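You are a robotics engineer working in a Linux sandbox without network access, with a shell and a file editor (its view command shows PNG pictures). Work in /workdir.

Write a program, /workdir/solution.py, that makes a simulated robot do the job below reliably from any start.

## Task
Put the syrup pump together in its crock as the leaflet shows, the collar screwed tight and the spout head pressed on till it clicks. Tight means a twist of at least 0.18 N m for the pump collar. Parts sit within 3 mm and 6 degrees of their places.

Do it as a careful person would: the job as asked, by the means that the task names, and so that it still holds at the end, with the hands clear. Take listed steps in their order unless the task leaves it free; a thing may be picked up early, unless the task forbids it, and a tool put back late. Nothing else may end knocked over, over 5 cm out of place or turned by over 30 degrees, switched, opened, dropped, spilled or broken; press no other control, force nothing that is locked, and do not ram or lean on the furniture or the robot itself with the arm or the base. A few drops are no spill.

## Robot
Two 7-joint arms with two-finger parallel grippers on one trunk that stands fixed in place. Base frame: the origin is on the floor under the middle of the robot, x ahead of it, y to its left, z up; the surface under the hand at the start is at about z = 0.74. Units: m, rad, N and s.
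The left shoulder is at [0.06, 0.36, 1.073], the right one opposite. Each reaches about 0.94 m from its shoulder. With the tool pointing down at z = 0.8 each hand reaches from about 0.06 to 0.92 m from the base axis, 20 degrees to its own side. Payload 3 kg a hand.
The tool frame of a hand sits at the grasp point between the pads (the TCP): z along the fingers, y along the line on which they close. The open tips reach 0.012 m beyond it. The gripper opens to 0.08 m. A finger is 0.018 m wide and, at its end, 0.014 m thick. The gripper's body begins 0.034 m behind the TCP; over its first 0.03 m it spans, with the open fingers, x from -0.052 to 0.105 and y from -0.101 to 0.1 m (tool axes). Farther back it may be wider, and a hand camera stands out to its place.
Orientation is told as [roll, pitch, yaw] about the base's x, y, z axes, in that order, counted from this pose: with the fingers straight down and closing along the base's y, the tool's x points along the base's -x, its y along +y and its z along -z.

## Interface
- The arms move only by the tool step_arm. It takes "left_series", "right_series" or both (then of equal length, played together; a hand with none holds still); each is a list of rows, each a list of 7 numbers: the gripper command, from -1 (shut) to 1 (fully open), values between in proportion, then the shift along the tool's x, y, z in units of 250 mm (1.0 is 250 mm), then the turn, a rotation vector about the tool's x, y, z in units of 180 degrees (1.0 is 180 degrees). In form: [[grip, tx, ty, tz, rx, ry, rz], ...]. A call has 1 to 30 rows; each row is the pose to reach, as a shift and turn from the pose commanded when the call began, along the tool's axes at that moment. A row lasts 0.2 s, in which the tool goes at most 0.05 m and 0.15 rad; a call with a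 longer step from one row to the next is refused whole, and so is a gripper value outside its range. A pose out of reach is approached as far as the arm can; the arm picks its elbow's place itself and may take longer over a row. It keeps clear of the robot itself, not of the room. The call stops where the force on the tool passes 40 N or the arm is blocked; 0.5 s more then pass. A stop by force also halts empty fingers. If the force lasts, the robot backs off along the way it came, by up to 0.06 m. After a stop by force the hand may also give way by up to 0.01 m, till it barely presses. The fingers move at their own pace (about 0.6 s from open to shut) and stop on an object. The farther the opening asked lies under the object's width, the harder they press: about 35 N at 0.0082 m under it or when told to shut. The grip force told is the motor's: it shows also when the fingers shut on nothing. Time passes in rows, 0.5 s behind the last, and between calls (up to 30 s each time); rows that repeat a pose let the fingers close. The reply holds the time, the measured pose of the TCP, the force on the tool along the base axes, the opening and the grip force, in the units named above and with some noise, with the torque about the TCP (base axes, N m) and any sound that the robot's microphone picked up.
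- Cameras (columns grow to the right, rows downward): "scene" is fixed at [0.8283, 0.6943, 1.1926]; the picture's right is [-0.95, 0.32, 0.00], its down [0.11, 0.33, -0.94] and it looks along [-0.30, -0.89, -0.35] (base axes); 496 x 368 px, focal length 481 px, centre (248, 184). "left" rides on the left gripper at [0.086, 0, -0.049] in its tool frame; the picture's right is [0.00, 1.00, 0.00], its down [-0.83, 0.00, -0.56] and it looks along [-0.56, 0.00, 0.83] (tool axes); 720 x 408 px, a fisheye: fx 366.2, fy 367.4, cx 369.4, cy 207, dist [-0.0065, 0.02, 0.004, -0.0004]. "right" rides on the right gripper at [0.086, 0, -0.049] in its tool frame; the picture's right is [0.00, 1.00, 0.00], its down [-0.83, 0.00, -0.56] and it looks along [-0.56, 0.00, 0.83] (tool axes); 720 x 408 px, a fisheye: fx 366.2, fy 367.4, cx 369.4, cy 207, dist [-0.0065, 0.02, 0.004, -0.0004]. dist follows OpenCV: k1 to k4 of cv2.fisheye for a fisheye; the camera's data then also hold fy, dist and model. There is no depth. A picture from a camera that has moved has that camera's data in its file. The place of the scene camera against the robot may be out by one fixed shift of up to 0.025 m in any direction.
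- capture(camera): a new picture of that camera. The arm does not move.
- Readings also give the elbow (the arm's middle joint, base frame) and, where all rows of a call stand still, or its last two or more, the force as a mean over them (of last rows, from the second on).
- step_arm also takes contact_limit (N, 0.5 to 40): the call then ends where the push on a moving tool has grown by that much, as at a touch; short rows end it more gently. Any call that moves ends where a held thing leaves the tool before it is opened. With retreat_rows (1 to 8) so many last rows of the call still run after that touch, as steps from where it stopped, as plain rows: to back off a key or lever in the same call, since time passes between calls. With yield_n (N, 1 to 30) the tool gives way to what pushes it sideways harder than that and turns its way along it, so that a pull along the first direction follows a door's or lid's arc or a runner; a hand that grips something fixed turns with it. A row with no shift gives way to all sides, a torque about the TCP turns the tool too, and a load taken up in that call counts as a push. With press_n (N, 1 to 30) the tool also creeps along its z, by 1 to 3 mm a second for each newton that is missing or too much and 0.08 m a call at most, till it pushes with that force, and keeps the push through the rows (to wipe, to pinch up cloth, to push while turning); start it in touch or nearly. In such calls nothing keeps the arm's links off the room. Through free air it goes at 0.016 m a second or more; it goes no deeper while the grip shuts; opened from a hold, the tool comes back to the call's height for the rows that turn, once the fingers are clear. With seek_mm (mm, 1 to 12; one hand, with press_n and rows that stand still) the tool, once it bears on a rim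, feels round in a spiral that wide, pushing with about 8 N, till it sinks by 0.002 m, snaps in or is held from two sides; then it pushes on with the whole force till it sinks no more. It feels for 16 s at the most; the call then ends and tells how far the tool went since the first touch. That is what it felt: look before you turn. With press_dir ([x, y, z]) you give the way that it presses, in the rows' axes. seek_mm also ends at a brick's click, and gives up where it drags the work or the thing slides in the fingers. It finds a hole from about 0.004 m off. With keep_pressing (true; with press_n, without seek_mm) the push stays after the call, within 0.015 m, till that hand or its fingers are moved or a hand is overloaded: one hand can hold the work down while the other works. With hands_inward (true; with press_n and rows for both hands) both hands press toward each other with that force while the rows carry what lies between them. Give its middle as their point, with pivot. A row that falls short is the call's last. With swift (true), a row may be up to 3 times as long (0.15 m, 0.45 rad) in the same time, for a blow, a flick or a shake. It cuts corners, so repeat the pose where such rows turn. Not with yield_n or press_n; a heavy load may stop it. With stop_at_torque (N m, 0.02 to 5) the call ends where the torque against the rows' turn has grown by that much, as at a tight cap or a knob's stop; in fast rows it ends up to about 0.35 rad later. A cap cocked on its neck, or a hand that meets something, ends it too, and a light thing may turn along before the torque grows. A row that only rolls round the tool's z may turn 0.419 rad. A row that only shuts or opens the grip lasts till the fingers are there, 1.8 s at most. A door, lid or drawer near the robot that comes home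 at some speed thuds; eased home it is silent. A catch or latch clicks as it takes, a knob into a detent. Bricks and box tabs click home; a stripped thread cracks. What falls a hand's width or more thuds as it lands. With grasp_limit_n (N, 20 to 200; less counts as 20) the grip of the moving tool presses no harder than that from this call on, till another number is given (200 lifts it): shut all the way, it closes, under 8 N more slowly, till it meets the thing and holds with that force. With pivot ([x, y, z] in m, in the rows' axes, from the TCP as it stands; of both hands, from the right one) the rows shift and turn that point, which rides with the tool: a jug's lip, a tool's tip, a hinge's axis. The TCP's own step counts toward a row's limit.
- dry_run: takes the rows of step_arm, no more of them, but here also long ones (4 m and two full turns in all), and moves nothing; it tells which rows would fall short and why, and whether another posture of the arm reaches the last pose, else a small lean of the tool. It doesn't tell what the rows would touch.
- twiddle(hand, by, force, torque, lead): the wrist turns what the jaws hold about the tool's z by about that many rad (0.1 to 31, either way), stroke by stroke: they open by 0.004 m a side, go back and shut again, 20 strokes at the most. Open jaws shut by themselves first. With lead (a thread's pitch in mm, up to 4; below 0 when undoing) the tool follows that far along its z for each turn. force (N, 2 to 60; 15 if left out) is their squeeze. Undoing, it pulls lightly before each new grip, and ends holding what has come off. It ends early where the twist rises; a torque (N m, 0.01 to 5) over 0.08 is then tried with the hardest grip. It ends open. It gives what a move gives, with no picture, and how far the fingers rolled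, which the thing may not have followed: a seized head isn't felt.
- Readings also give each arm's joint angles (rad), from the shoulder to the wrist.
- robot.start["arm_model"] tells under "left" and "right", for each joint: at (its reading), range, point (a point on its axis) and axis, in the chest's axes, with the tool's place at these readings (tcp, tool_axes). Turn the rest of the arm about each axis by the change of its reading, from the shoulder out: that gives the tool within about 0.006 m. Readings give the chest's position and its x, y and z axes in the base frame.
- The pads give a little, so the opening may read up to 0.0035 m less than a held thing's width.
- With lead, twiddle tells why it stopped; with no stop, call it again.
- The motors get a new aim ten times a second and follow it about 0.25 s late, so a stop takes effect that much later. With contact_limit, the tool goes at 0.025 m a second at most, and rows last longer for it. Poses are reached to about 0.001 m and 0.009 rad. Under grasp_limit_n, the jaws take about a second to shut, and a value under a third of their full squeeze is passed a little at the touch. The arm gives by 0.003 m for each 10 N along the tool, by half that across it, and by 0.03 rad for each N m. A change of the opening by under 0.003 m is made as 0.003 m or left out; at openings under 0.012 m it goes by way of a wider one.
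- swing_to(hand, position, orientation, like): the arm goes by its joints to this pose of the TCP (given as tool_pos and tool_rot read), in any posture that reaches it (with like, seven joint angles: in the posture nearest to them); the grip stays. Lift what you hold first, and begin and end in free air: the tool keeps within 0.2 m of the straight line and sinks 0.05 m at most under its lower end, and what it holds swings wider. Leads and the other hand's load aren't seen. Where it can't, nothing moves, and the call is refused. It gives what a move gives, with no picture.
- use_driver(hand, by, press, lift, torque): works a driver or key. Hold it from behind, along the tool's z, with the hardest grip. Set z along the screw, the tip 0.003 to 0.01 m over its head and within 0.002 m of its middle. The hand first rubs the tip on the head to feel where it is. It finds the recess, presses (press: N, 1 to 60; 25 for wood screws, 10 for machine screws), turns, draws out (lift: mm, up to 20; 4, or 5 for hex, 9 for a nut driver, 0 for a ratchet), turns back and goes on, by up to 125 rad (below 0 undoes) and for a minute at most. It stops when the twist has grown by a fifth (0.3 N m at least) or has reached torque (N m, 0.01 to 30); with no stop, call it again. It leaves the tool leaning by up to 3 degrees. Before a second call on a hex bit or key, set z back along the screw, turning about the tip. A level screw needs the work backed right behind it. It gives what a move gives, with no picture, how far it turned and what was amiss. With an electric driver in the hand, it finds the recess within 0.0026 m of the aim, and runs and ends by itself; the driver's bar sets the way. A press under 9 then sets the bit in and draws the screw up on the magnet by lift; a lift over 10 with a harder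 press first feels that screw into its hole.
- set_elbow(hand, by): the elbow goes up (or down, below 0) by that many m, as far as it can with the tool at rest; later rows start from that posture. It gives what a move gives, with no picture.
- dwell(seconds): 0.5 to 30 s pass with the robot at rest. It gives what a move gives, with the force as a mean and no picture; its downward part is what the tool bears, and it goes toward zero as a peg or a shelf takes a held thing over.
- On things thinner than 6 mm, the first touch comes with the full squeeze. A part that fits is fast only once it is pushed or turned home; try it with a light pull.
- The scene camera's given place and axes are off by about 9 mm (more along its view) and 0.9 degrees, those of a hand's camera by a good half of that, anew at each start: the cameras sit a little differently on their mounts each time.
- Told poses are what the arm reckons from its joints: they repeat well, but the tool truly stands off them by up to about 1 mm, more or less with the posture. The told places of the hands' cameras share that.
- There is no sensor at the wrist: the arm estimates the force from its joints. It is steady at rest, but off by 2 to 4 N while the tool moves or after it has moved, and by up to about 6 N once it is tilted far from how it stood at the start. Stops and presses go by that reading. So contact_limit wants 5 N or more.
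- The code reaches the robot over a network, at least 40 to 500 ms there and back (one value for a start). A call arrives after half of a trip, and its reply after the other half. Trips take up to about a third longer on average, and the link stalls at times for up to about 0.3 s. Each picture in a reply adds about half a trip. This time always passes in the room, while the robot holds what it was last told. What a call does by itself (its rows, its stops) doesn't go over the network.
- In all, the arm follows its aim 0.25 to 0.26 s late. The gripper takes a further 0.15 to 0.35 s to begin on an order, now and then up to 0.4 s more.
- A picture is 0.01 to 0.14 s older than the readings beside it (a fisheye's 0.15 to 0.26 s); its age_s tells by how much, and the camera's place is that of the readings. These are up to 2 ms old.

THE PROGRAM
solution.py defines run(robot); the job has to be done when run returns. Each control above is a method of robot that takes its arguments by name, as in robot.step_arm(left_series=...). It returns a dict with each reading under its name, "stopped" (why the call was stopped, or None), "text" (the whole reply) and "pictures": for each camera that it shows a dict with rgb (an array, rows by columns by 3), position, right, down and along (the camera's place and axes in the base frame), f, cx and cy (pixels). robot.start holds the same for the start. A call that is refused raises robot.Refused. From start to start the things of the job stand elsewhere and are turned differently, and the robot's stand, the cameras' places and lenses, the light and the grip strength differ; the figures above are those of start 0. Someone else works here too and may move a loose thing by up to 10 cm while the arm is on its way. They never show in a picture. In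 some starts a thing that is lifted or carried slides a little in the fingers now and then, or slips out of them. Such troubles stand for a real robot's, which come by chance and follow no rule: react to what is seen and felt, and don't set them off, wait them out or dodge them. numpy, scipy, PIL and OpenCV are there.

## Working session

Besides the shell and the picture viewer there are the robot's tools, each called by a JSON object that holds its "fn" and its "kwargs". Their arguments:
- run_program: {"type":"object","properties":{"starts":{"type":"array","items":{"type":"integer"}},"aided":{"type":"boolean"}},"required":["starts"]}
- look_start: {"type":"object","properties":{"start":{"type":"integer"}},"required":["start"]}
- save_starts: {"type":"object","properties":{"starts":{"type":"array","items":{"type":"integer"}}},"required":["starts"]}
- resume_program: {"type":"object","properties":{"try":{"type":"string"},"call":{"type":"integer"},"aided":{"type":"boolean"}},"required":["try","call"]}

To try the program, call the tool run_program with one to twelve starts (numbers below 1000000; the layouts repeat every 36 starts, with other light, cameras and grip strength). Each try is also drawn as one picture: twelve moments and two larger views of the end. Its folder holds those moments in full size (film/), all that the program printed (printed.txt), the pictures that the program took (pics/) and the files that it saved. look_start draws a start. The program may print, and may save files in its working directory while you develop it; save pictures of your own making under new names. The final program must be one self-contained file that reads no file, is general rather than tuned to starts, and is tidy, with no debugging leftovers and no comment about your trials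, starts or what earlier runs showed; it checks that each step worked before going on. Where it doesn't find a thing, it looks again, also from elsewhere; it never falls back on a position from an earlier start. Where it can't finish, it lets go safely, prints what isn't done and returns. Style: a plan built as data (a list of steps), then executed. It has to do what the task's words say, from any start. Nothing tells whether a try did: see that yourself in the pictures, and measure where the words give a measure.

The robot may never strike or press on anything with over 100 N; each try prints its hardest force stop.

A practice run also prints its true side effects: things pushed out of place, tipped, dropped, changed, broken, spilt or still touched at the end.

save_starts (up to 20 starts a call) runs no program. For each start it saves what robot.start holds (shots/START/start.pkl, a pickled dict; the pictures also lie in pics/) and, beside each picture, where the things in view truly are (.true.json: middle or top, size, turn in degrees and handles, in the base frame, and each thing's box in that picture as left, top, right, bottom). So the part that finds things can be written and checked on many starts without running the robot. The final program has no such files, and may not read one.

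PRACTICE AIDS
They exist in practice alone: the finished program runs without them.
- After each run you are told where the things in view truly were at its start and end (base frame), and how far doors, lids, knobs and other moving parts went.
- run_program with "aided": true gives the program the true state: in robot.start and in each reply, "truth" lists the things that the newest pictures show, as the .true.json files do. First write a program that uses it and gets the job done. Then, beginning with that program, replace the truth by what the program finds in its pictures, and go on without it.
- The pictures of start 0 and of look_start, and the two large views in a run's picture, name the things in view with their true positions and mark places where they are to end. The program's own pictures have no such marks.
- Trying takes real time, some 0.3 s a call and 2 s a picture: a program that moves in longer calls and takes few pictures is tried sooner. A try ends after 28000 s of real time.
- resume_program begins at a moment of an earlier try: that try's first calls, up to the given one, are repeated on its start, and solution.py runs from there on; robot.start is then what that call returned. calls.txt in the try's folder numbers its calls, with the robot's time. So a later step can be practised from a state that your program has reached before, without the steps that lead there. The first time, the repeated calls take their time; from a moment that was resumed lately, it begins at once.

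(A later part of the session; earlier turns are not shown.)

```bash
cd /workdir && cat src/50_parts.py src/55_find.py src/57_room.py src/60_plan.py
```

```text
# ---------------------------------------------------------------- the things of the job


def tinted(hue, spread, least, most=1.5):
    """Rates each pixel from 0 to 1: how near it is to this hue, with a saturation from least to most."""
    def rate(view):
        hues, saturations, _ = cv2.split(view.colours)
        off = np.abs((hues - hue + 180) % 360 - 180)
        return ramp(off, 2 * spread, spread) * ramp(saturations, 0.6 * least, least) * ramp(saturations, most + 0.1, most)
    return rate


def dark(most):
    """Rates each pixel from 0 to 1: how near it is to a grey no lighter than most."""
    def rate(view):
        _, saturations, values = cv2.split(view.colours)
        return ramp(values, most + 0.15, most) * ramp(saturations * values, 0.09, 0.05)
    return rate


def colourless(view):
    return ramp(view.colours[..., 1], 0.25, 0.15)


def glittering(view):
    """Rates each pixel from 0 to 1: how grey the picture is around it, and how busy in all directions."""
    _, saturations, values = cv2.split(view.colours)
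    along_x, along_y = slopes_of(np.log(values + 0.1))
    xx, yy, xy, tint, light = (cv2.GaussianBlur(image, (0, 0), 2) for image in (
        along_x ** 2, along_y ** 2, along_x * along_y, saturations * values, values))
    busy = np.sqrt(np.maximum((xx + yy) / 2 - np.hypot((xx - yy) / 2, xy), 0))
    return ramp(busy, 0.012, 0.04) * ramp(tint, 0.12, 0.07) * ramp(light, 0.25, 0.4)


@lru_cache(32)
def rated(view, colour):
    return colour(view) * view.open


@dataclass(frozen=True)
class Kind:
    name: str
    lathes: tuple
    colour: object  # rates the pixels of a view
    spot: tuple  # the level discs or rings where that colour shows: inner radius, outer radius, heights
    falls: tuple = ()  # how else it may come to rest: its turn about its axis and its tilt, in degrees
    stands: tuple = (0.0,)  # how far over the table it may stand
    vague: float = 0.008  # how far off the first guess at its place may be
    perches: tuple = ()  # how far over the table it may come to lie on other things
    plain: bool = False  # its outside is as grey as shadows are, and only its mouth has the colour


POST = 0.016  # the height at which the seal waits on its post
CROCK = Kind("crock", (Lathe((0, 0), (51, 0), (56, 6), (56, 102), (52, 110), (23.4, 120), (23.4, 138), (21.25, 138),
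                             (21.25, 135), (17, 135), (17, 113), (0, 113), creases=(4, 7, 9)),),
             tinted(42, 7, 0.18, 0.45), (0.028, 0.052, 0.112), vague=0.03)
SEAL = Kind("neck seal", (Lathe((16.2, 0), (20.4, 0), (20.4, 5.7), (16.2, 5.7), (16.2, 0), creases=(2, 3)),),
            tinted(4, 6, 0.4), (0.0165, 0.0205, 0.004), ((0, 25), (0, 55), (0, 90)), (0.0, POST),
            perches=(0.04, 0.065, 0.09, 0.115))
BARREL = Kind("barrel", (Lathe((0, 0), (5.5, 0), (5.5, 13), (15, 17), (16, 22), (16, 108), (22.5, 108), (22.5, 111), (21.5, 112),
                               (14.5, 112), (13.3, 110.7), (13.3, 40), (0, 40), creases=(8, 10)),),
              dark(0.25), (0, 0.012, 0.111), ((0, 85.7),), vague=0.016, plain=True)
BALL = Kind("ball", (Sphere(8),), tinted(223, 10, 0.4), (0, 0.007, 0.008))
SPRING = Kind("spring", (Lathe((0, 0), (11.7, 1), (11.7, 49), (0, 50)),), glittering, (0, 0.010, 0.012, 0.027, 0.042), ((0, 90),))
PLUNGER = Kind("plunger", (Lathe((0, 0), (12.5, 0), (12.5, 14), (5.9, 14), (5.9, 66.5), (4, 67), (4, 78), (3, 79), (0, 79), creases=(2,)),),
               tinted(44, 6, 0.6), (0, 0.006, 0.015, 0.04, 0.065), ((0, 97.5),))
COLLAR = Kind("collar", (Lathe((24, 0), (27.5, 0), (27.5, 23.6), (6.5, 23.6), (6.5, 20), (24, 20), (24, 0), creases=(2, 3)),),
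              dark(0.5), (0.008, 0.027, 0.02), ((0, 90), (0, 180)))
RING = Kind("portion ring", (Lathe((7, 0), (13, 0), (13, 14.7), (7, 14.7), (7, 0), creases=(2, 3)),),
            tinted(127, 10, 0.3), (0.007, 0.013, 0.012), ((0, 90),))
SPOUT = Kind("spout head", (Lathe((0, 1), (4.4, 1), (4.4, 0), (16, 0), (16, 26), (18, 26.5), (14.8, 31), (0, 31), creases=(2, 6)),
                            Lathe((0, 17), (4, 18), (4, 62), (0, 65), seat=frame_of((0, 0, 0.019), (0, np.pi / 2, 0))),
                            Lathe((0, 0), (3.6, 2), (3.6, 14), (0, 17), seat=frame_of((0.063, 0, 0.019), (0, 2.45, 0)))),
             tinted(19, 6, 0.28), (0, 0.017, 0.025), ((77, 85.7), (-77, 85.7), (0, 180)))
# ---------------------------------------------------------------- finding things

LEVEL = np.eye(3)[:2]
TOPPLED, UPSIDE_DOWN = 0.9, 2.4


def on_post(seal):
    return seal.tilt < 0.12 and abs(seal.foot[2] - TABLE_Z - POST) < 0.004


def grounded(body):
    """The body as it is turned, on the table at the origin."""
    return body.moved((*-body.middle[:2], TABLE_Z - body.surface()[:, 2].min()))


def fallen(kind, fall):
    return grounded(Body(kind.lathes, frame_of(turn=(0, np.radians(fall[1]), 0)) @ frame_of(turn=np.radians(fall[0]) * UP)))


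def colour_map(views, kind, patch, heights):
    """For each cell, how much of the kind's colour the views see there at these heights."""
    total, count = np.zeros((2, patch.count, patch.count), np.float32)
    for view in views:
        for height in heights:
            rates, shown = patch.seen_in(view, rated(view, kind.colour), height)
            total += rates * shown
            count += shown
    return total / np.maximum(count, len(heights) * min(len(views), 2))


def standing_spots(views, kind, stand, patch, count=6):
    """Bodies that stand at this height where the kind's colour shows in the kind's size."""
    inner, outer, *heights = kind.spot
    steps = np.arange(-int((outer + 0.016) / patch.cell), int((outer + 0.016) / patch.cell) + 1) * patch.cell
    radii = np.hypot(*np.meshgrid(steps, steps))
    inside = (radii >= inner) & (radii <= outer)
    outside = (radii > outer + 0.005) & (radii < outer + 0.016) | (radii < inner - 0.005)
    ratings = cv2.filter2D(colour_map(views, kind, patch, stand + np.array(heights)), -1, inside / inside.sum() - outside / outside.sum())
    peaks = (ratings == cv2.dilate(ratings, inside.astype(np.uint8) | (radii < inner + 0.006))) & (ratings > 0.15)
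    return [Body(kind.lathes, frame_of(foot + stand * UP)) for foot in patch.points[peaks][np.argsort(-ratings[peaks])[:count]]]


def fallen_spots(views, kind, fall, patch, count=6):
    """Bodies that lie on the table in this way, where their outline from above and their colour suit the views."""
    body = fallen(kind, fall)
    height = body.middle[2] - TABLE_Z
    edges, seen = np.zeros((patch.count, patch.count, 2), np.float32), 2.0
    for view in views:
        level, shown = patch.seen_in(view, view.smooth, height)
        shown = cv2.erode(shown, None)[..., None]
        edges, seen = edges + edges_of(level, 5 * view.grain) * shown, seen + shown
    layers = np.dstack([cv2.GaussianBlur(edges / seen, (0, 0), 1), colour_map(views, kind, patch, [height])]).astype(np.float32)
    points, tangents = body.contour(2 * UP, patch.cell)
    if kind.plain:  # a shiny tube is streaked all over along its axis
        points = np.vstack([points, body.lathes[0].surface])
        tangents = np.vstack([tangents, np.tile(UP, (len(points) - len(tangents), 1))])
    bare = ~body.hides(carry(body.frame, points), 2 * UP)

    def summed(layer, places, weights):
        kernel = np.zeros((81, 81), np.float32)
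        np.add.at(kernel, tuple(np.round(places[:, 1::-1].T / patch.cell).astype(int) + 40), weights / len(places))
        return cv2.filter2D(layers[..., layer], -1, kernel)

    def rate(turned):
        normals = doubled(np.cross(UP, tangents[bare] @ turned.frame[:3, :3].T))
        outline = sum(summed(k, carry(turned.frame, points[bare]), normals[:, k]) for k in (0, 1))
        return outline if kind.plain else outline * summed(2, turned.surface(), 1.0)

    bodies = [body.moved(turn=yaw * UP) for yaw in np.arange(48) * np.pi / 24]
    ratings = np.array([rate(turned) for turned in bodies])
    best = ratings.max(0)
    peaks = np.argwhere((best == cv2.dilate(best, np.ones((19, 19)))) & (best > 0.1 * best.max()))
    return [bodies[ratings[:, row, column].argmax()].moved(patch.points[row, column] * [1, 1, 0], yaw * UP)
            for row, column in peaks[np.argsort(-best[tuple(peaks.T)])[:count]] for yaw in (0, np.pi)]


def best_views(views, body, others, count=6):
    """The views that show most of the body's outline."""
    views = [view for view in views if view.shows(view.project(body.middle))]
    lengths = [len(body.outline(view, others)[0]) / norm(view.frame[:3, 3] - body.middle) for view in views]
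    return [views[k] for k in np.argsort(lengths)[::-1][:count] if lengths[k] > 0]


def outline_match(views, body, others=()):
    """How well the pictures' edges follow the body's outline, from 0 to 1."""
    matches = np.concatenate([edge_match(view, *body.outline(view, others)[1:]) for view in views])
    return float(matches.sum() / max(len(matches), 12))


def colour_share(views, colour, points):
    """The share of the points at which the views see this colour."""
    pixels = np.array([view.project(points) for view in views])
    coloured = sum(sample(rated(view, colour), at).sum() for view, at in zip(views, pixels))
    return coloured / max(sum(view.shows(at).sum() for view, at in zip(views, pixels)), 1)


def likeness(views, kind, body, others=()):
    """How well both the body's outline and the kind's colour suit the views, from 0 to 1."""
    return outline_match(views, body, others) * (1 if kind.plain else ramp(colour_share(views, kind.colour, body.surface()), 0, 0.4))


def turned_to_colour(views, body):
    """The spout head, turned about its axis so that its tube lies where the views see its colour."""
    tube = carry(SPOUT.lathes[1].seat, np.linspace(0.024, 0.06, 8)[:, None] * UP)
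    frames = [body.frame @ frame_of(turn=angle * UP) for angle in np.arange(0, 2 * np.pi, 0.02)]
    points = np.array([carry(frame, tube) for frame in frames])
    ratings = sum(sample(rated(view, SPOUT.colour), view.project(points)).mean(1) for view in views)
    return body.at(frames[ndimage.gaussian_filter1d(ratings, 3, mode="wrap").argmax()])


def tipped_to_colour(views, seal):
    """The seal, shifted and tipped in any way, so that its wall lies where the views see its colour."""
    seal = seal.at(frame_of(seal.middle - norm(seal.middle - seal.foot) * UP))
    cube = np.stack(np.meshgrid(*[np.linspace(-1, 1, 7)] * 3), -1).reshape(-1, 3)
    for within, most, blur in ((0.015, 1.5, 5), (0.005, 0.3, 2), (0.0017, 0.1, 1)):
        turns = [share * most * way @ seal.frame[:3, :3].T for share in np.linspace(0, 1, 7) for way in circle(int(24 * share) + 1)]
        walls = np.array([carry(seal.moved(turn=turn).frame, 0.0183 * circle(20) + 0.003 * UP) for turn in turns])
        points = within * cube[:, None, None] + walls
        ratings = sum(sample(cv2.GaussianBlur(rated(view, SEAL.colour), (0, 0), blur), view.project(points)).mean(-1) for view in views)
        shift, turn = np.unravel_index(ratings.argmax(), ratings.shape)
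        seal = seal.moved(within * cube[shift], turns[turn])
    return seal.at(seal.frame @ frame_of(0.0057 * UP, (np.pi, 0, 0))) if seal.tilt > np.pi / 2 else seal


def fit_pose(views, kind, body, others=(), free=False):
    """The body, moved a little on its support so that it suits the views; if free, also lifted and tipped."""
    yaw = 0.05 if kind is SPOUT or body.tilt > 0.2 else 0.0
    spread = np.array([0.002, 0.002, 0.002 * free, 0.03 * free, 0.03 * free, yaw])
    return fit_edges(views, lambda n: body.moved(n[:3], n[3:]), spread, (8, 5, 3, 2, 2) if free else (4, 2, 2), others)[0]


def fit_seal(views, seal, others):
    """The seal as it lies near this place, which may be aslant; on the table and on its post it lies level."""
    seal = fit_pose(views, SEAL, tipped_to_colour(views, seal), others, free=True)
    for stand in SEAL.stands:
        if seal.tilt < 0.1 and abs(seal.foot[2] - TABLE_Z - stand) < 0.002:
            return fit_pose(views, SEAL, seal.at(frame_of((*seal.foot[:2], TABLE_Z + stand))), others)
    return seal


def settle(views, kind, body, within, others=()):
    """The body, shifted on its support by up to within m so that it suits the views."""
    if kind is SPOUT and body.tilt < TOPPLED:
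        body = turned_to_colour(views, body.at(slide_to_edges(views, Body(body.lathes[:1], body.frame), LEVEL, within, others).frame))
    else:
        body = slide_to_edges(views, body, LEVEL, within, others)
    return fit_pose(views, kind, body, others)


def search(views, kind, patch, others=(), or_fallen=False):
    """The places where the kind may stand, or also lie, best first, each as a rating from 0 to 1 and a body."""
    bodies = [body for stand in kind.stands + kind.perches * or_fallen for body in standing_spots(views, kind, stand, patch)]
    bodies += [body for fall in kind.falls if or_fallen for body in fallen_spots(views, kind, fall, patch)]
    found = []
    for body in bodies:
        near = best_views(views, body, others)
        if near:
            body = settle(near, kind, body, kind.vague, others)
            found.append((likeness(near, kind, body, others) * min(len(near), 2) / 2, body))
    return sorted(found, key=lambda entry: -entry[0])


def label_bearing(views, crock):
    """The direction in which the crock's dark label faces, and how clearly it shows (0 to 1)."""
    outward = circle(720)
    points = crock.foot + 0.056 * outward + np.array([0.034, 0.038, 0.070, 0.074])[:, None, None] * UP
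    total, weight = np.zeros((2, len(outward)))
    for view in views:
        pixels = view.project(points)
        facing = ramp((unit(view.frame[:3, 3] - points) * outward).sum(-1), 0.1, 0.3) * view.shows(pixels)
        values = sample(view.colours[..., 2], pixels)
        beside = sample(view.colours[..., 2], view.project(points[:1] + 0.056 * UP))
        total += (facing * (2 * ramp(values / (beside + 0.01), 0.75, 0.5) - 1)).sum(0)
        weight += facing.sum(0)
    ratings = ndimage.uniform_filter1d(total / np.maximum(weight, 2), 201, mode="wrap")
    best = ndimage.gaussian_filter1d(ratings, 3, mode="wrap").argmax()
    return bearing(outward[best]), ratings[best]


def blue_patches(view, barrel):
    """How unevenly blue the barrel's bore is, in grey levels. The ball lies too deep to be lit, but it tints the wall."""
    mouth = barrel.top - 0.001 * UP + np.multiply.outer(np.arange(0.002, 0.012, 0.001), circle(40))
    red, _, blue = sample(cv2.GaussianBlur(view.smooth, (0, 0), 2), view.project(mouth)).reshape(-1, 3).T
    return np.std(blue - np.polyval(np.polyfit(red, blue, 1), red))
# ---------------------------------------------------------------- what else is on the table


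def agreed_edges(views, patch):
    """The points over the patch at which the views see the same edge, and how well they agree (0 to 1)."""
    images = [np.log(view.smooth.mean(2) + 20) for view in views]
    points, scores = [], []
    for height in np.arange(0, 0.28, 0.004):
        total = np.zeros((2, patch.count, patch.count), np.float32)
        count = total[0] + 5
        for view, image in zip(views, images):
            level, shown = patch.seen_in(view, image, height)
            shown = cv2.erode(shown, None)
            slope = slopes_of(level)
            total += slope * (shown / np.sqrt((slope ** 2).sum(0) + 0.015 ** 2))
            count += shown
        score = cv2.GaussianBlur((total ** 2).sum(0) / count ** 2, (0, 0), 0.8)
        if height == 0:
            score *= 1.15  # soft shadows suit any height; give them to the table
        points.append(patch.points[score > 0.17] + height * UP)
        scores.append(score[score > 0.17])
    return np.vstack(points), np.concatenate(scores)


def lumps_of(points):
    """For each point, the number of the lump that it belongs to, and that lump's size."""
    cells = ((points - points.min(0, initial=1)) / [0.012, 0.012, 0.02]).astype(int).T
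    filled = np.zeros(cells.max(1, initial=0) + 1)
    filled[tuple(cells)] = 1
    lumps = ndimage.label(filled, np.ones((3, 3, 3)))[0][tuple(cells)]
    return lumps, np.bincount(lumps)[lumps]


def standing_points(views, patch):
    """Points on whatever stands on the patch: the best edge along each line of sight, in lumps that reach the table."""
    points, scores = agreed_edges(views, patch)
    wins, seen = np.zeros((2, len(points)))
    for view in views:
        pixels = view.project(points)
        shown = view.shows(pixels)
        cells = tuple(pixels[shown].round().astype(int).T[::-1])
        best = np.zeros(view.open.shape, np.float32)
        np.maximum.at(best, cells, scores[shown])
        wins[shown] += scores[shown] >= 0.93 * cv2.dilate(best, None)[cells]
        seen += shown
    points = points[(wins >= np.maximum(0.55 * seen, 4)) & (points[:, 2] > TABLE_Z + 0.002)]
    lumps, sizes = lumps_of(points)
    return points[np.isin(lumps, lumps[points[:, 2] < TABLE_Z + 0.06]) & (sizes >= 25)]


def box(back, front, half, height):
    """Points on the rim of a box's top, and all over that top."""
    along, across = np.meshgrid(np.linspace(back, front, int((front - back) / 0.004)), np.linspace(-half, half, int(half / 0.002)))
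    top = np.dstack([along, across, np.full_like(along, height)])
    return np.vstack([top[0, ::2], top[-1, ::2], top[::2, 0], top[::2, -1]]), top.reshape(-1, 3)


# The stands that the parts dry on, as boxes. The block's origin is under its high end, the rest's under the seal's post.
BLOCK = (box(-0.03, 0.03, 0.03, 0.05), box(0.03, 0.14, 0.03, 0.018))
REST = (box(-0.092, -0.032, 0.025, 0.015), box(-0.032, 0.028, 0.025, 0.005), (np.zeros((0, 3)), 0.019 * circle(24) + POST * UP))


def locate_stand(stand, points, origins):
    """The frame, at one of these origins, in which the stand's rims lie best on the points, and how well (0 to 1)."""
    cell = np.array([0.002, 0.002, 0.004])
    corner = np.append(origins.min(0)[:2] - 0.16, TABLE_Z) - cell / 2
    shape = np.append((np.ptp(origins, axis=0)[:2] + 0.32) // cell[:2], 16).astype(int)
    volume = np.histogramdd((points - corner) / cell, shape, [(0, count) for count in shape])[0]
    volume = np.tanh(3 * ndimage.gaussian_filter(volume, (1, 1, 0.5)))
    rims = np.vstack([rim for rim, _ in stand])

    def best(feet, yaws, order):
        ratings = np.array([ndimage.map_coordinates(volume, ((feet[:, None] + carry(frame_of(turn=yaw * UP), rims) - corner) / cell - 0.5).T,
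                                                    order=order).mean(0) for yaw in yaws])
        turn, place = np.unravel_index(ratings.argmax(), ratings.shape)
        return feet[place], yaws[turn], ratings.max()

    foot, yaw, _ = best(origins, np.arange(0, 2 * np.pi, 0.06), 0)
    foot, yaw, rating = best(Patch(foot, 0.004, 0.0007).points.reshape(-1, 3), yaw + np.linspace(-0.08, 0.08, 17), 1)
    return frame_of(foot, yaw * UP), rating


def stand_tops(points, middle, seal):
    """Points on the tops of the stands that show among the standing points."""
    origins = Patch(middle, 0.48, 0.004).points.reshape(-1, 3)
    level = points[np.abs(points[:, 2] - TABLE_Z - 0.05) < 0.003]
    candidates = [(BLOCK, origins[cKDTree(level[:, :2]).query(origins[:, :2], distance_upper_bound=0.022)[0] < 1])]
    if seal and on_post(seal):
        candidates.append((REST, np.array([[*seal.foot[:2], TABLE_Z]])))
    tops = [np.zeros((0, 3))]
    for stand, origins in candidates:
        frame, rating = locate_stand(stand, points, origins) if len(origins) else (None, 0)
        note("stand", len(stand[0][0]), rating)
        if rating > 0.18:
            tops += [carry(frame, top) for _, top in stand]
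    return np.vstack(tops)


def clutter_among(points, known):
    """The points that belong to nothing known, without small lumps. What is tall may go on above what was seen."""
    points = points[cKDTree(known[:, :2]).query(points[:, :2])[0] > 0.018]
    points = points[lumps_of(points)[1] >= 120]
    tall = points[points[:, 2] > TABLE_Z + 0.16]
    return np.vstack([points, tall * [1, 1, 0] + (TABLE_Z + 0.28) * UP])
# ---------------------------------------------------------------- the plan


@dataclass(frozen=True)
class Step:
    """How one part is fitted. Heights and widths are in m."""
    kind: Kind
    finish: str  # "set down", "centre", "push home", "drop in", "screw tight", "click on" or "lay aside"
    tips: float  # the fingertips' height over the part's foot
    gape: float  # the jaws' opening around the part
    widths: tuple  # the least and the most that they are open when they hold it
    seat: float = 0.0  # the part's foot over the crock's, when it is home
    short: float = 0.001  # how far over its seat the part is when the hand has lowered it
    guide: Kind = CROCK  # the thing on whose axis it goes
    squeeze: float = 40.0  # in N
    push: float = TOUCH  # in N, the most with which it is lowered


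PLAN = [
    Step(SEAL, "centre", tips=0.0006, gape=0.058, widths=(0.014, 0.024), seat=0.135, short=0.0024, squeeze=20.0),
    Step(BARREL, "push home", tips=0.1035, gape=0.066, widths=(0.041, 0.047), seat=0.0335, short=0.0015, push=15.0),
    Step(BALL, "drop in", tips=0.0025, gape=0.032, widths=(0.011, 0.018), seat=0.055, short=0.091, guide=BARREL),
    Step(SPRING, "drop in", tips=0.038, gape=0.042, widths=(0.02, 0.026), seat=0.06, short=0.05, guide=BARREL),
    Step(PLUNGER, "set down", tips=0.046, gape=0.036, widths=(0.009, 0.014), seat=0.11, guide=BARREL),
    Step(COLLAR, "screw tight", tips=0.0175, gape=0.076, widths=(0.05, 0.057), seat=0.1274, short=0.009),
    Step(RING, "set down", tips=0.003, gape=0.044, widths=(0.022, 0.028), seat=0.151, short=0.0),
    Step(SPOUT, "click on", tips=0.0105, gape=0.056, widths=(0.03, 0.038), seat=0.177, short=0.0087),
]

# The seal may tip as it comes off its post, so it is first laid flat on the table. Where it lies aslant, its wall is taken.
ACROSS = Step(SEAL, "lay aside", tips=0.0006, gape=0.058, widths=(0.003, 0.024), squeeze=20.0)
BY_WALL = Step(SEAL, "lay aside", tips=0.0006, gape=0.02, widths=(0.002, 0.01), squeeze=20.0)
```

```bash
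cd /workdir && cat src/65_grasp.py src/70_scene.py
```

```text
# ---------------------------------------------------------------- choosing a grasp

SPINS = np.array([frame_of(turn=angle * UP) for angle in np.arange(48) * np.pi / 24])
EITHER_WAY = np.array([0, np.pi])
HOVER = 0.09


@dataclass
class Ways:
    """The ways to move a part: from any of its starts, with any of the grips, to any of the ends."""
    step: Step
    starts: np.ndarray  # frames of the part that all look alike
    grips: np.ndarray  # tool frames in the part's frame
    ends: np.ndarray
    costs: object = 0.0  # of the grips


def leans(step):
    return np.array([-0.2, -0.1, 0.0]) if step.kind is SEAL else np.arange(-9, 12) * 0.1


def grips(step, spins=(0.0,)):
    """Tool frames in the part's frame, for each spin about its axis and each lean about the jaws' line."""
    return np.array([hand_frame((step.tips + 0.012 * np.cos(lean) + 0.009 * abs(np.sin(lean))) * UP, spin, lean)
                     for spin in spins for lean in leans(step)])


def alike(step, body):
    return body.frame[None] if step.kind is SPOUT else body.frame @ SPINS


def ways_upright(step, body, ends):
    """The ways to stand a part up that stands or lies on its side."""
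    if body.tilt > TOPPLED:
        level = body.frame @ grips(step, bearing(body.frame[2]) + EITHER_WAY)
        level, lifts = level[level[:, 2, 2] < -0.4], np.arange(0, 0.011, 0.002)
        held = np.vstack([inv(body.frame) @ raised(level, lift) for lift in lifts])
        return Ways(step, body.frame[None], held, ends, np.repeat(150 * lifts, len(level)))
    if step.kind is SPOUT:  # its tube shows best when it points to the camera
        spins = np.add.outer(EITHER_WAY, np.linspace(-0.65, 0.65, 11)).ravel()
        costs = np.repeat(np.sin(spins) ** 2 + 0.3 * (np.cos(spins) > 0), len(leans(step)))
        return Ways(step, body.frame[None], grips(step, spins), ends, costs)
    return Ways(step, body.frame @ SPINS, grips(step), ends)


def ways_from_above(step, body, points, directions, ends, costs):
    """The ways to move a part without tipping it; the jaws close on one of the points, across its level direction."""
    frames = np.vstack([frame_of(point) @ grips(step, bearing(direction) + EITHER_WAY) for point, direction in zip(points, directions)])
    return Ways(step, body.frame[None], inv(body.frame) @ frames, ends, np.repeat(costs, len(frames) // len(points)))


def at_spot(spot, *bodies, gap=0.001):
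    return np.vstack([frame_of((*spot[:2], gap)) @ SPINS @ grounded(body).frame for body in bodies])


def ways_for_seal(step, seal, seat, spot):
    across = ways_upright(ACROSS, seal, at_spot(spot, seal.at(np.eye(4))))
    if on_post(seal):
        return [across]
    outward = circle(8) @ (seal.frame @ frame_of(turn=bearing(seal.frame[2]) * UP))[:3, :3].T
    walls = seal.middle + 0.0183 * outward - 0.00285 * UP
    low = seal.middle[2] < TABLE_Z + 0.01
    costs = 400 * (walls[:, 2].max() - walls[:, 2]) + 5 * low
    ways = [ways_from_above(BY_WALL, seal, walls, np.cross(seal.frame[:3, 2], outward), at_spot(spot, seal), costs)]
    if seal.tilt < TOPPLED and norm(seal.foot - seat[:3, 3]) > 0.025:
        ways.append(replace(across, costs=3.0))
    if low and seal.tilt < 0.02:
        ways.append(ways_upright(step, seal, raised(seat, step.short) @ SPINS))
    return ways


def ways_to_fit(step, body, seat, spot):
    """The ways to bring a part to its seat or, if it can't go there as it is, to lay it down better at the spot."""
    kind, aside = step.kind, replace(step, finish="lay aside")
    if kind is SEAL:
        return ways_for_seal(step, body, seat, spot)
    if body.tilt > UPSIDE_DOWN:
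        lying = [fallen(kind, fall) for fall in kind.falls if fall[1] < 180]
        spins = np.add.outer([-bearing(pose.frame[2]) for pose in lying], EITHER_WAY).ravel()
        held = frame_of(0.012 * UP, (np.pi, 0, 0)) @ grips(replace(step, tips=0.0), spins)
        ways = [Ways(aside, alike(step, body), held, at_spot(spot, *lying, gap=0.002))]
    elif body.tilt > TOPPLED and kind is SPOUT:
        ways = [ways_upright(replace(aside, tips=-0.004), body, at_spot(spot, body.at(np.eye(4)), gap=0.0055))]
    else:
        ways = [ways_upright(step, body, alike(step, body.at(raised(seat, step.short))))]
    if body.tilt > TOPPLED:
        as_it_lies = replace(aside, tips=max(-0.007, TABLE_Z + 0.0015 - body.middle[2]), widths=(0.008, step.widths[1]))
        ways.append(ways_from_above(as_it_lies, body, [body.middle], [body.frame[:3, 0 if kind is SPOUT else 2]], at_spot(spot, body), 7.0))
    return ways


class Approaches:
    """A table of tool frames that an arm might come down to, and how awkward each is."""

    def __init__(self, arm, step, frames, obstacles):
        self.frames, self.opening = frames, step.gape
        flat, shape = frames.reshape(-1, 4, 4), frames.shape[:2]
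        angles, slack = arm.chain.solve(flat)
        slack = np.minimum(slack, arm.chain.solve(raised(flat, HOVER), angles)[1] + 0.05)
        lean = np.arccos(np.clip(-flat[:, 2, 2], -1, 1))
        strain = 2 * ramp(slack, 0.5, 0.15) ** 2 + 0.5 * norm(flat[:, :2, 3] - arm.shoulder[:2], axis=1) + 0.2 * np.abs(angles[:, 4])
        strain += (lean + lean ** 2) * {SEAL: 6.0, COLLAR: 1.2, SPOUT: 1.2}.get(step.kind, 0.4)
        self.strain = np.where((slack > 0.15) & (headroom(flat, hand_boxes(step.gape)) > 0.0005), strain, np.inf).reshape(shape)
        self.angles, self.joints = angles.reshape(*shape, 7), arm.chain.place(angles)[0].reshape(*shape, 7, 3)
        self.obstacles = [points[norm(points[:, :2] - flat[0, :2, 3], axis=1) < 0.4] for points in obstacles]

    def crowding(self, index):
        return crowding(self.frames[index], self.joints[index], self.opening, *self.obstacles)


def cheapest(costs, extra):
    """The index with the least sum of its cost and extra(index), which is slow to work out; and that sum."""
    best, least = None, np.inf
    for index in zip(*np.unravel_index(np.argsort(costs, axis=None), costs.shape)):
        if costs[index] >= least:
            break
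        total = costs[index] + extra(index)
        if total < least:
            best, least = index, total
    return best, least


@dataclass
class Grasp:
    cost: float
    step: Step
    arm: Arm
    start: np.ndarray  # the part's frame before and after the move
    end: np.ndarray
    held: np.ndarray  # the part's frame in the tool frame
    taking_posture: np.ndarray
    putting_posture: np.ndarray


def best_grasp(arm, ways, obstacles, failed):
    """The arm's least awkward way to move the part, unlike the tool frames that failed; None if it has none."""
    step = ways.step
    surface = Body(step.kind.lathes, np.eye(4)).surface()
    clear = np.array([hand_gaps(grip, step.gape, surface).min() > 0.002 for grip in ways.grips], bool)
    take, put = (Approaches(arm, step, frames[:, None] @ ways.grips, obstacles) for frames in (ways.starts, ways.ends))
    costs = take.strain + np.where(clear, ways.costs, np.inf)
    for frame in failed:
        costs = costs + 4 * ramp(norm((take.frames - frame) * [1, 1, 1, 20], axis=(2, 3)), 0.8, 0.2)

    @lru_cache(None)
    def best_put(grip):
        return cheapest(put.strain[:, grip], lambda end: put.crowding((*end, grip)))

    least = put.strain.min(0)
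    taking, cost = cheapest(costs + least, lambda index: take.crowding(index) + best_put(index[1])[1] - least[index[1]])
    if taking is None:
        return None
    (start, grip), (end,) = taking, best_put(taking[1])[0]
    return Grasp(cost, step, arm, ways.starts[start], ways.ends[end], inv(ways.grips[grip]), take.angles[taking], put.angles[end, grip])
# ---------------------------------------------------------------- keeping track of the table

# Where the hands look from: x, y and pitch. A sweep counts from the crock, with y toward the arm's own side.
FIRST_LOOKS = [(0.56, 0.2, 0.5), (0.56, -0.2, 0.5), (0.4, -0.4, 0.4), (0.4, 0.4, 0.4), (0.4, 0.05, 0.2), (0.7, 0.05, 0.3)]
SWEEP = [(-0.22, 0.22, 0.4), (-0.06, 0.22, 0.45), (0.1, 0.22, 0.1), (0.1, 0.04, 0.1), (-0.06, 0.04, 0.45), (-0.22, 0.04, 0.4)]
WIDE_SWEEP = [(-0.3, 0.12, 0.55), (-0.3, 0.4, 0.5), (-0.1, 0.45, 0.3), (0.15, 0.4, 0.1), (0.25, 0.15, 0.0), (0.0, 0.12, 0.3)]


class Scene:
    """Looks through the hands' cameras, and keeps what they have shown."""

    def __init__(self, link):
        self.link = link
        self.arms = Arm(link, "left"), Arm(link, "right")
        self.crock = Body(CROCK.lathes, np.eye(4))  # with the parts fitted so far; its x axis points to the label
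        self.fitted = {CROCK: np.eye(4)}  # their frames in the crock's, by kind
        self.loose = {}  # the parts that wait, by kind
        self.stands = self.clutter = self.on_table = np.zeros((0, 3))

    def others(self, kind):
        return [self.crock, *(body for other, body in self.loose.items() if other is not kind)]

    def obstacles(self, kind=None):
        """The solid points and the clutter that a hand has to avoid when it fetches this kind."""
        return columns(np.vstack([self.stands, *(body.surface() for body in self.others(kind))])), columns(self.clutter)

    def seat(self, step):
        return self.crock.frame @ frame_of((*self.fitted[step.guide][:2, 3], step.seat))

    def join(self, kind, body):
        """Adds a fitted part to the crock. Its top shows best, so it is taken to reach straight down from there."""
        self.fitted[kind] = frame_of(carry(inv(self.crock.frame), body.top) - norm(body.top - body.foot) * UP)
        self.crock = self.crock.joined(body.at(self.crock.frame @ self.fitted[kind]))

    def take_off(self, kind):
        """Undoes the last join."""
        del self.fitted[kind]
        self.crock = Body(self.crock.lathes[:-len(kind.lathes)], self.crock.frame)

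    def free_spot(self, kind):
        """A point on the table, amid the things, with room for the hand and not far from this part."""
        points = np.vstack(self.obstacles(kind))
        spots = Patch(self.crock.foot, 0.3, 0.01).points.reshape(-1, 3)
        spots = spots[Delaunay(self.on_table[:, :2]).find_simplex(spots[:, :2]) >= 0]
        room = [cKDTree(points[points[:, 2] > TABLE_Z + height, :2]).query(spots[:, :2])[0] - wanted
                for height, wanted in ((0, 0.075), (0.035, 0.125))]
        way = norm(spots - self.loose[kind].foot, axis=1) + norm(spots - self.crock.foot, axis=1) + 10 * ramp(spots[:, 0], 0.65, 1.65)
        return spots[(np.minimum(room, 0).sum(0) - 0.05 * way).argmax()]

    def nearest_arm(self, point):
        return min(self.arms, key=lambda arm: norm(arm.shoulder - point))

    def swing(self, arm, frame, like=EASY_POSTURE):
        for other in self.arms:
            if other is not arm:
                other.park()
        arm.swing(frame, like)

    def carry_over(self, arm, load, goal, like):
        """Carries a load, given as points in the tool frame, to over the goal, as low as the things on the way allow."""
        obstacles = self.obstacles()
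        things = cKDTree(np.vstack(obstacles))
        lowest = max(goal[2, 3], arm.frame[2, 3])
        for z in np.arange(lowest, max(lowest, TRAVEL_Z) + 0.03, 0.03):
            start, end = (raised(frame, z - frame[2, 3]) for frame in (arm.frame, goal))
            start, end = arm.nearest_in_reach(start, arm.read("joint angles"))[0], arm.nearest_in_reach(end, like)[0]
            frames, joints = arm.arc(start, end, like)
            if (things.query(np.vstack([carry(frame, load) for frame in (start, *frames)]))[0].min() > 0.012
                    and all(crowding(*row, 0.08, *obstacles, margin=0.015) < 1 for row in zip(frames[:-1], joints))):
                break
        note("carry", z, goal[2, 3], len(frames))
        arm.follow(np.vstack([line(arm.frame, start, 0.035), frames]))

    def look(self, arm):
        self.link.call("dwell", seconds=0.5)
        return View(self.link.call("capture", camera=arm.side)["pictures"][arm.side], arm)

    def look_from(self, arm, frame):
        """A view from this tool frame, or from as near to it as there is reach and room."""
        frame, angles = arm.nearest_in_reach(frame)
        joints, obstacles = arm.chain.place(angles[None])[0][0], self.obstacles()
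        while frame[2, 3] < TRAVEL_Z and crowding(frame, joints, 0.08, *obstacles, margin=0.005) > 1:
            frame, joints = raised(frame, 0.01), joints + 0.01 * UP
        frame = arm.nearest_in_reach(frame)[0]
        self.swing(arm, frame)
        if frame[2, 3] < TRAVEL_Z - 0.005:
            arm.go(frame)
        return self.look(arm)

    def look_round(self, point, turns):
        arm = self.nearest_arm(point)
        return [self.look_from(arm, hand_frame(point, arm.facing(point) + turn)) for turn in turns]

    def look_into_crock(self):
        arm = self.nearest_arm(self.crock.foot)
        tipped = [hand_frame(np.zeros(3), arm.facing(self.crock.foot) + turn, 0.35) for turn in (0, 1, -1, 2, -2)]
        frames = np.array([frame_of(self.crock.foot + 0.31 * UP - carry(frame, LENS)) @ frame for frame in tipped])
        return self.look_from(arm, frames[np.minimum(arm.chain.solve(frames)[1], 0.36).argmax()])

    def sweep(self, arm, places=SWEEP):
        x, y, _ = self.crock.foot
        return [self.look_from(arm, hand_frame((max(x + ahead, 0.3), y + aside * arm.outward, TRAVEL_Z - 0.02), pitch=pitch))
                for ahead, aside, pitch in places]

    def find_crock(self):
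        views = []
        for x, y, pitch in FIRST_LOOKS:
            views.append(self.look_from(self.arms[y < 0], hand_frame((x, y, TRAVEL_Z), pitch=pitch)))
            for rating, body in search(views, CROCK, Patch((0.6, 0), 0.55, 0.004))[:1] if len(views) > 1 else []:
                note("first look", rating, body.foot)
                if rating > 0.3:
                    self.crock = self.crock.at(frame_of(body.foot - self.crock.foot) @ self.crock.frame)
                    return
        raise Trouble("the crock is not to be seen")

    def track_crock(self, views, within, others=()):
        crock = settle(views, CROCK, self.crock, within, others)
        match = outline_match(views, crock, others)
        note("crock", match, (crock.foot - self.crock.foot) * 1e3, truth=(CROCK, crock))
        if match < 0.3:
            raise Trouble("the crock is not where it was")
        self.crock = crock

    def read_label(self):
        """Looks at the crock from its label's side, and measures where the label faces."""
        front = self.crock.frame[:3, 0]
        spot = self.crock.foot + 0.13 * front + 0.32 * UP
        arm = min(self.arms, key=lambda arm: abs(wrap(bearing(-front) - arm.facing(spot))))
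        views = [self.look_from(arm, hand_frame(spot, bearing(-front)))]
        self.track_crock(views, 0.008)
        angle, clear = label_bearing(views, self.crock)
        self.crock = self.crock.at(frame_of(self.crock.foot, angle * UP))
        note("label", np.degrees(angle), clear, truth=(CROCK, self.crock))
        if clear < 0.3:
            raise Trouble("the crock's label is not to be seen")

    def calibrate(self, arm):
        """Works out how the arm's camera sits, from views of the crock all round; returns the views."""
        views, (x, y, _) = self.sweep(arm), self.crock.foot
        for z, turn in ((1.07, -1.9), (1.07, 0), (1.07, 1.9), (0.93, 1.9), (0.93, 0), (0.93, -1.9)):
            views.append(self.look_from(arm, hand_frame((x, y, z), arm.facing(self.crock.foot) + turn)))

        def arrange(numbers):
            arm.mount = frame_of(numbers[2:5], numbers[5:])
            return self.crock.moved((*numbers[:2], 0))

        crock, share = fit_edges(views, arrange, np.repeat([0.0033, 0.0013, 0.0027], (2, 3, 3)), (24, 16, 10, 6, 4, 2, 2))
        note("calibrated", arm.side, share, crock.foot)
        if share < 0.45:
            raise Trouble(f"the {arm.side} camera's views of the crock don't agree")
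        self.crock = crock
        return views

    def survey(self, kinds, views):
        """Finds the crock, those of these kinds that stand upright, and whatever else is on the table."""
        self.track_crock(best_views(views, self.crock, ()), 0.012)
        self.crock = self.crock.at(frame_of(self.crock.foot, label_bearing(views, self.crock)[0] * UP))
        self.loose = {}
        for kind in kinds:
            for rating, body in search(views, kind, Patch(self.crock.foot, 0.46, 0.002), (self.crock,))[:1]:
                note("found", kind.name, rating, body.foot, truth=(kind, body))
                if rating > 0.3:
                    self.loose[kind] = body
        bodies = self.others(None)
        self.on_table = np.vstack([self.on_table, *(body.surface() for body in bodies)])
        points = standing_points([view.without(bodies) for view in views], Patch(self.crock.foot, 0.48, 0.0025))
        self.stands = np.vstack([self.stands, stand_tops(points, self.crock.foot, self.loose.get(SEAL))])
        known = np.vstack([self.stands, *(body.surface() for body in bodies)])
        self.clutter = np.vstack([self.clutter[self.clutter[:, 2] > TABLE_Z + 0.12], clutter_among(points, known)])

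    def examine(self, kind, point):
        """Looks for a part from close by, however it may lie, and notes it if it is near this point."""
        self.loose.pop(kind, None)
        views, others = self.look_round(np.append(point[:2], max(TABLE_Z + 0.15, point[2] + 0.1)), (1.3, 0, -1.3)), self.others(kind)
        bodies = [body for _, body in search(views, kind, Patch(point, 0.08, 0.002), others, or_fallen=True)[:4]]
        if kind is SEAL:
            bodies = [fit_seal(views, body, others) for body in bodies[:2]]
        rating, body = max(((likeness(views, kind, body, others), body) for body in bodies), key=lambda entry: entry[0], default=(0, None))
        note("examined", kind.name, rating, *([body.middle, np.degrees(body.tilt)] if body else []), truth=(kind, None))
        if rating > 0.42:
            self.loose[kind] = body
            self.clutter = self.clutter[cKDTree(body.surface()[:, :2]).query(self.clutter[:, :2])[0] > 0.012]
        return kind in self.loose

    def track_down(self, kind, views):
        """Searches the views for a part that may have fallen, and examines the likeliest places."""
        self.loose.pop(kind, None)
        places = []
        for rating, body in search(views, kind, Patch(self.crock.foot, 0.55, 0.002), self.others(kind), or_fallen=True):
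            if rating > 0.12 and len(places) < 4 and all(norm(body.middle - place) > 0.05 for place in places):
                places.append(body.middle)
                note("candidate", kind.name, rating, body.middle, np.degrees(body.tilt), truth=(kind, None))
        return any(self.examine(kind, place) for place in places)

    def confirm(self, arm, kind):
        """Looks at a waiting part from the hand that is over it, and returns its frame."""
        views, others = [self.look(arm)], self.others(kind)
        body = settle(views, kind, self.loose[kind], 0.005, others)
        match = outline_match(views, body, others)
        note("confirm", kind.name, match, body.foot, truth=(kind, body))
        if match < 0.28:
            raise Trouble(f"the {kind.name} is not where it was")
        self.loose[kind] = body
        return body.frame

    def on_seat(self, step):
        """Looks the part's seat over, and returns the part as it sits there, or None."""
        kind, part = step.kind, Body(step.kind.lathes, self.seat(step))
        if step.finish == "drop in":
            view = self.look_into_crock()
            self.track_crock([view], 0.008)
            barrel = Body(BARREL.lathes, self.crock.frame @ self.fitted[BARREL])
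            part = part.at(self.seat(step))
            note("inside", kind.name, blue_patches(view, barrel), outline_match([view], part, (barrel,)), truth=(kind, part))
            return part if (blue_patches(view, barrel) > 1.15 if kind is BALL else outline_match([view], part, (barrel,)) > 0.3) else None
        views = self.look_round(part.top + 0.055 * UP, (0.8, -0.8))
        self.track_crock(views, 0.008, (part,))
        part = part.at(raised(self.seat(step), 0.005))
        part = tipped_to_colour(views, part) if kind is SEAL else slide_to_edges(views, part, [UP], 0.008, (self.crock,))
        part = fit_pose(views, kind, part, (self.crock,), free=True)
        rating = likeness(views, kind, part, (self.crock,))
        if kind is BARREL:  # the bare neck has much the same outline as its flange
            rating *= colour_share(views, colourless, part.top + 0.0185 * circle(40)) > 0.6
        note("on seat", kind.name, rating, (part.top - part.at(self.seat(step)).top) * 1e3, np.degrees(difference(self.seat(step), part.frame)[1]), truth=(kind, part))
        return part if rating > 0.3 else None
```

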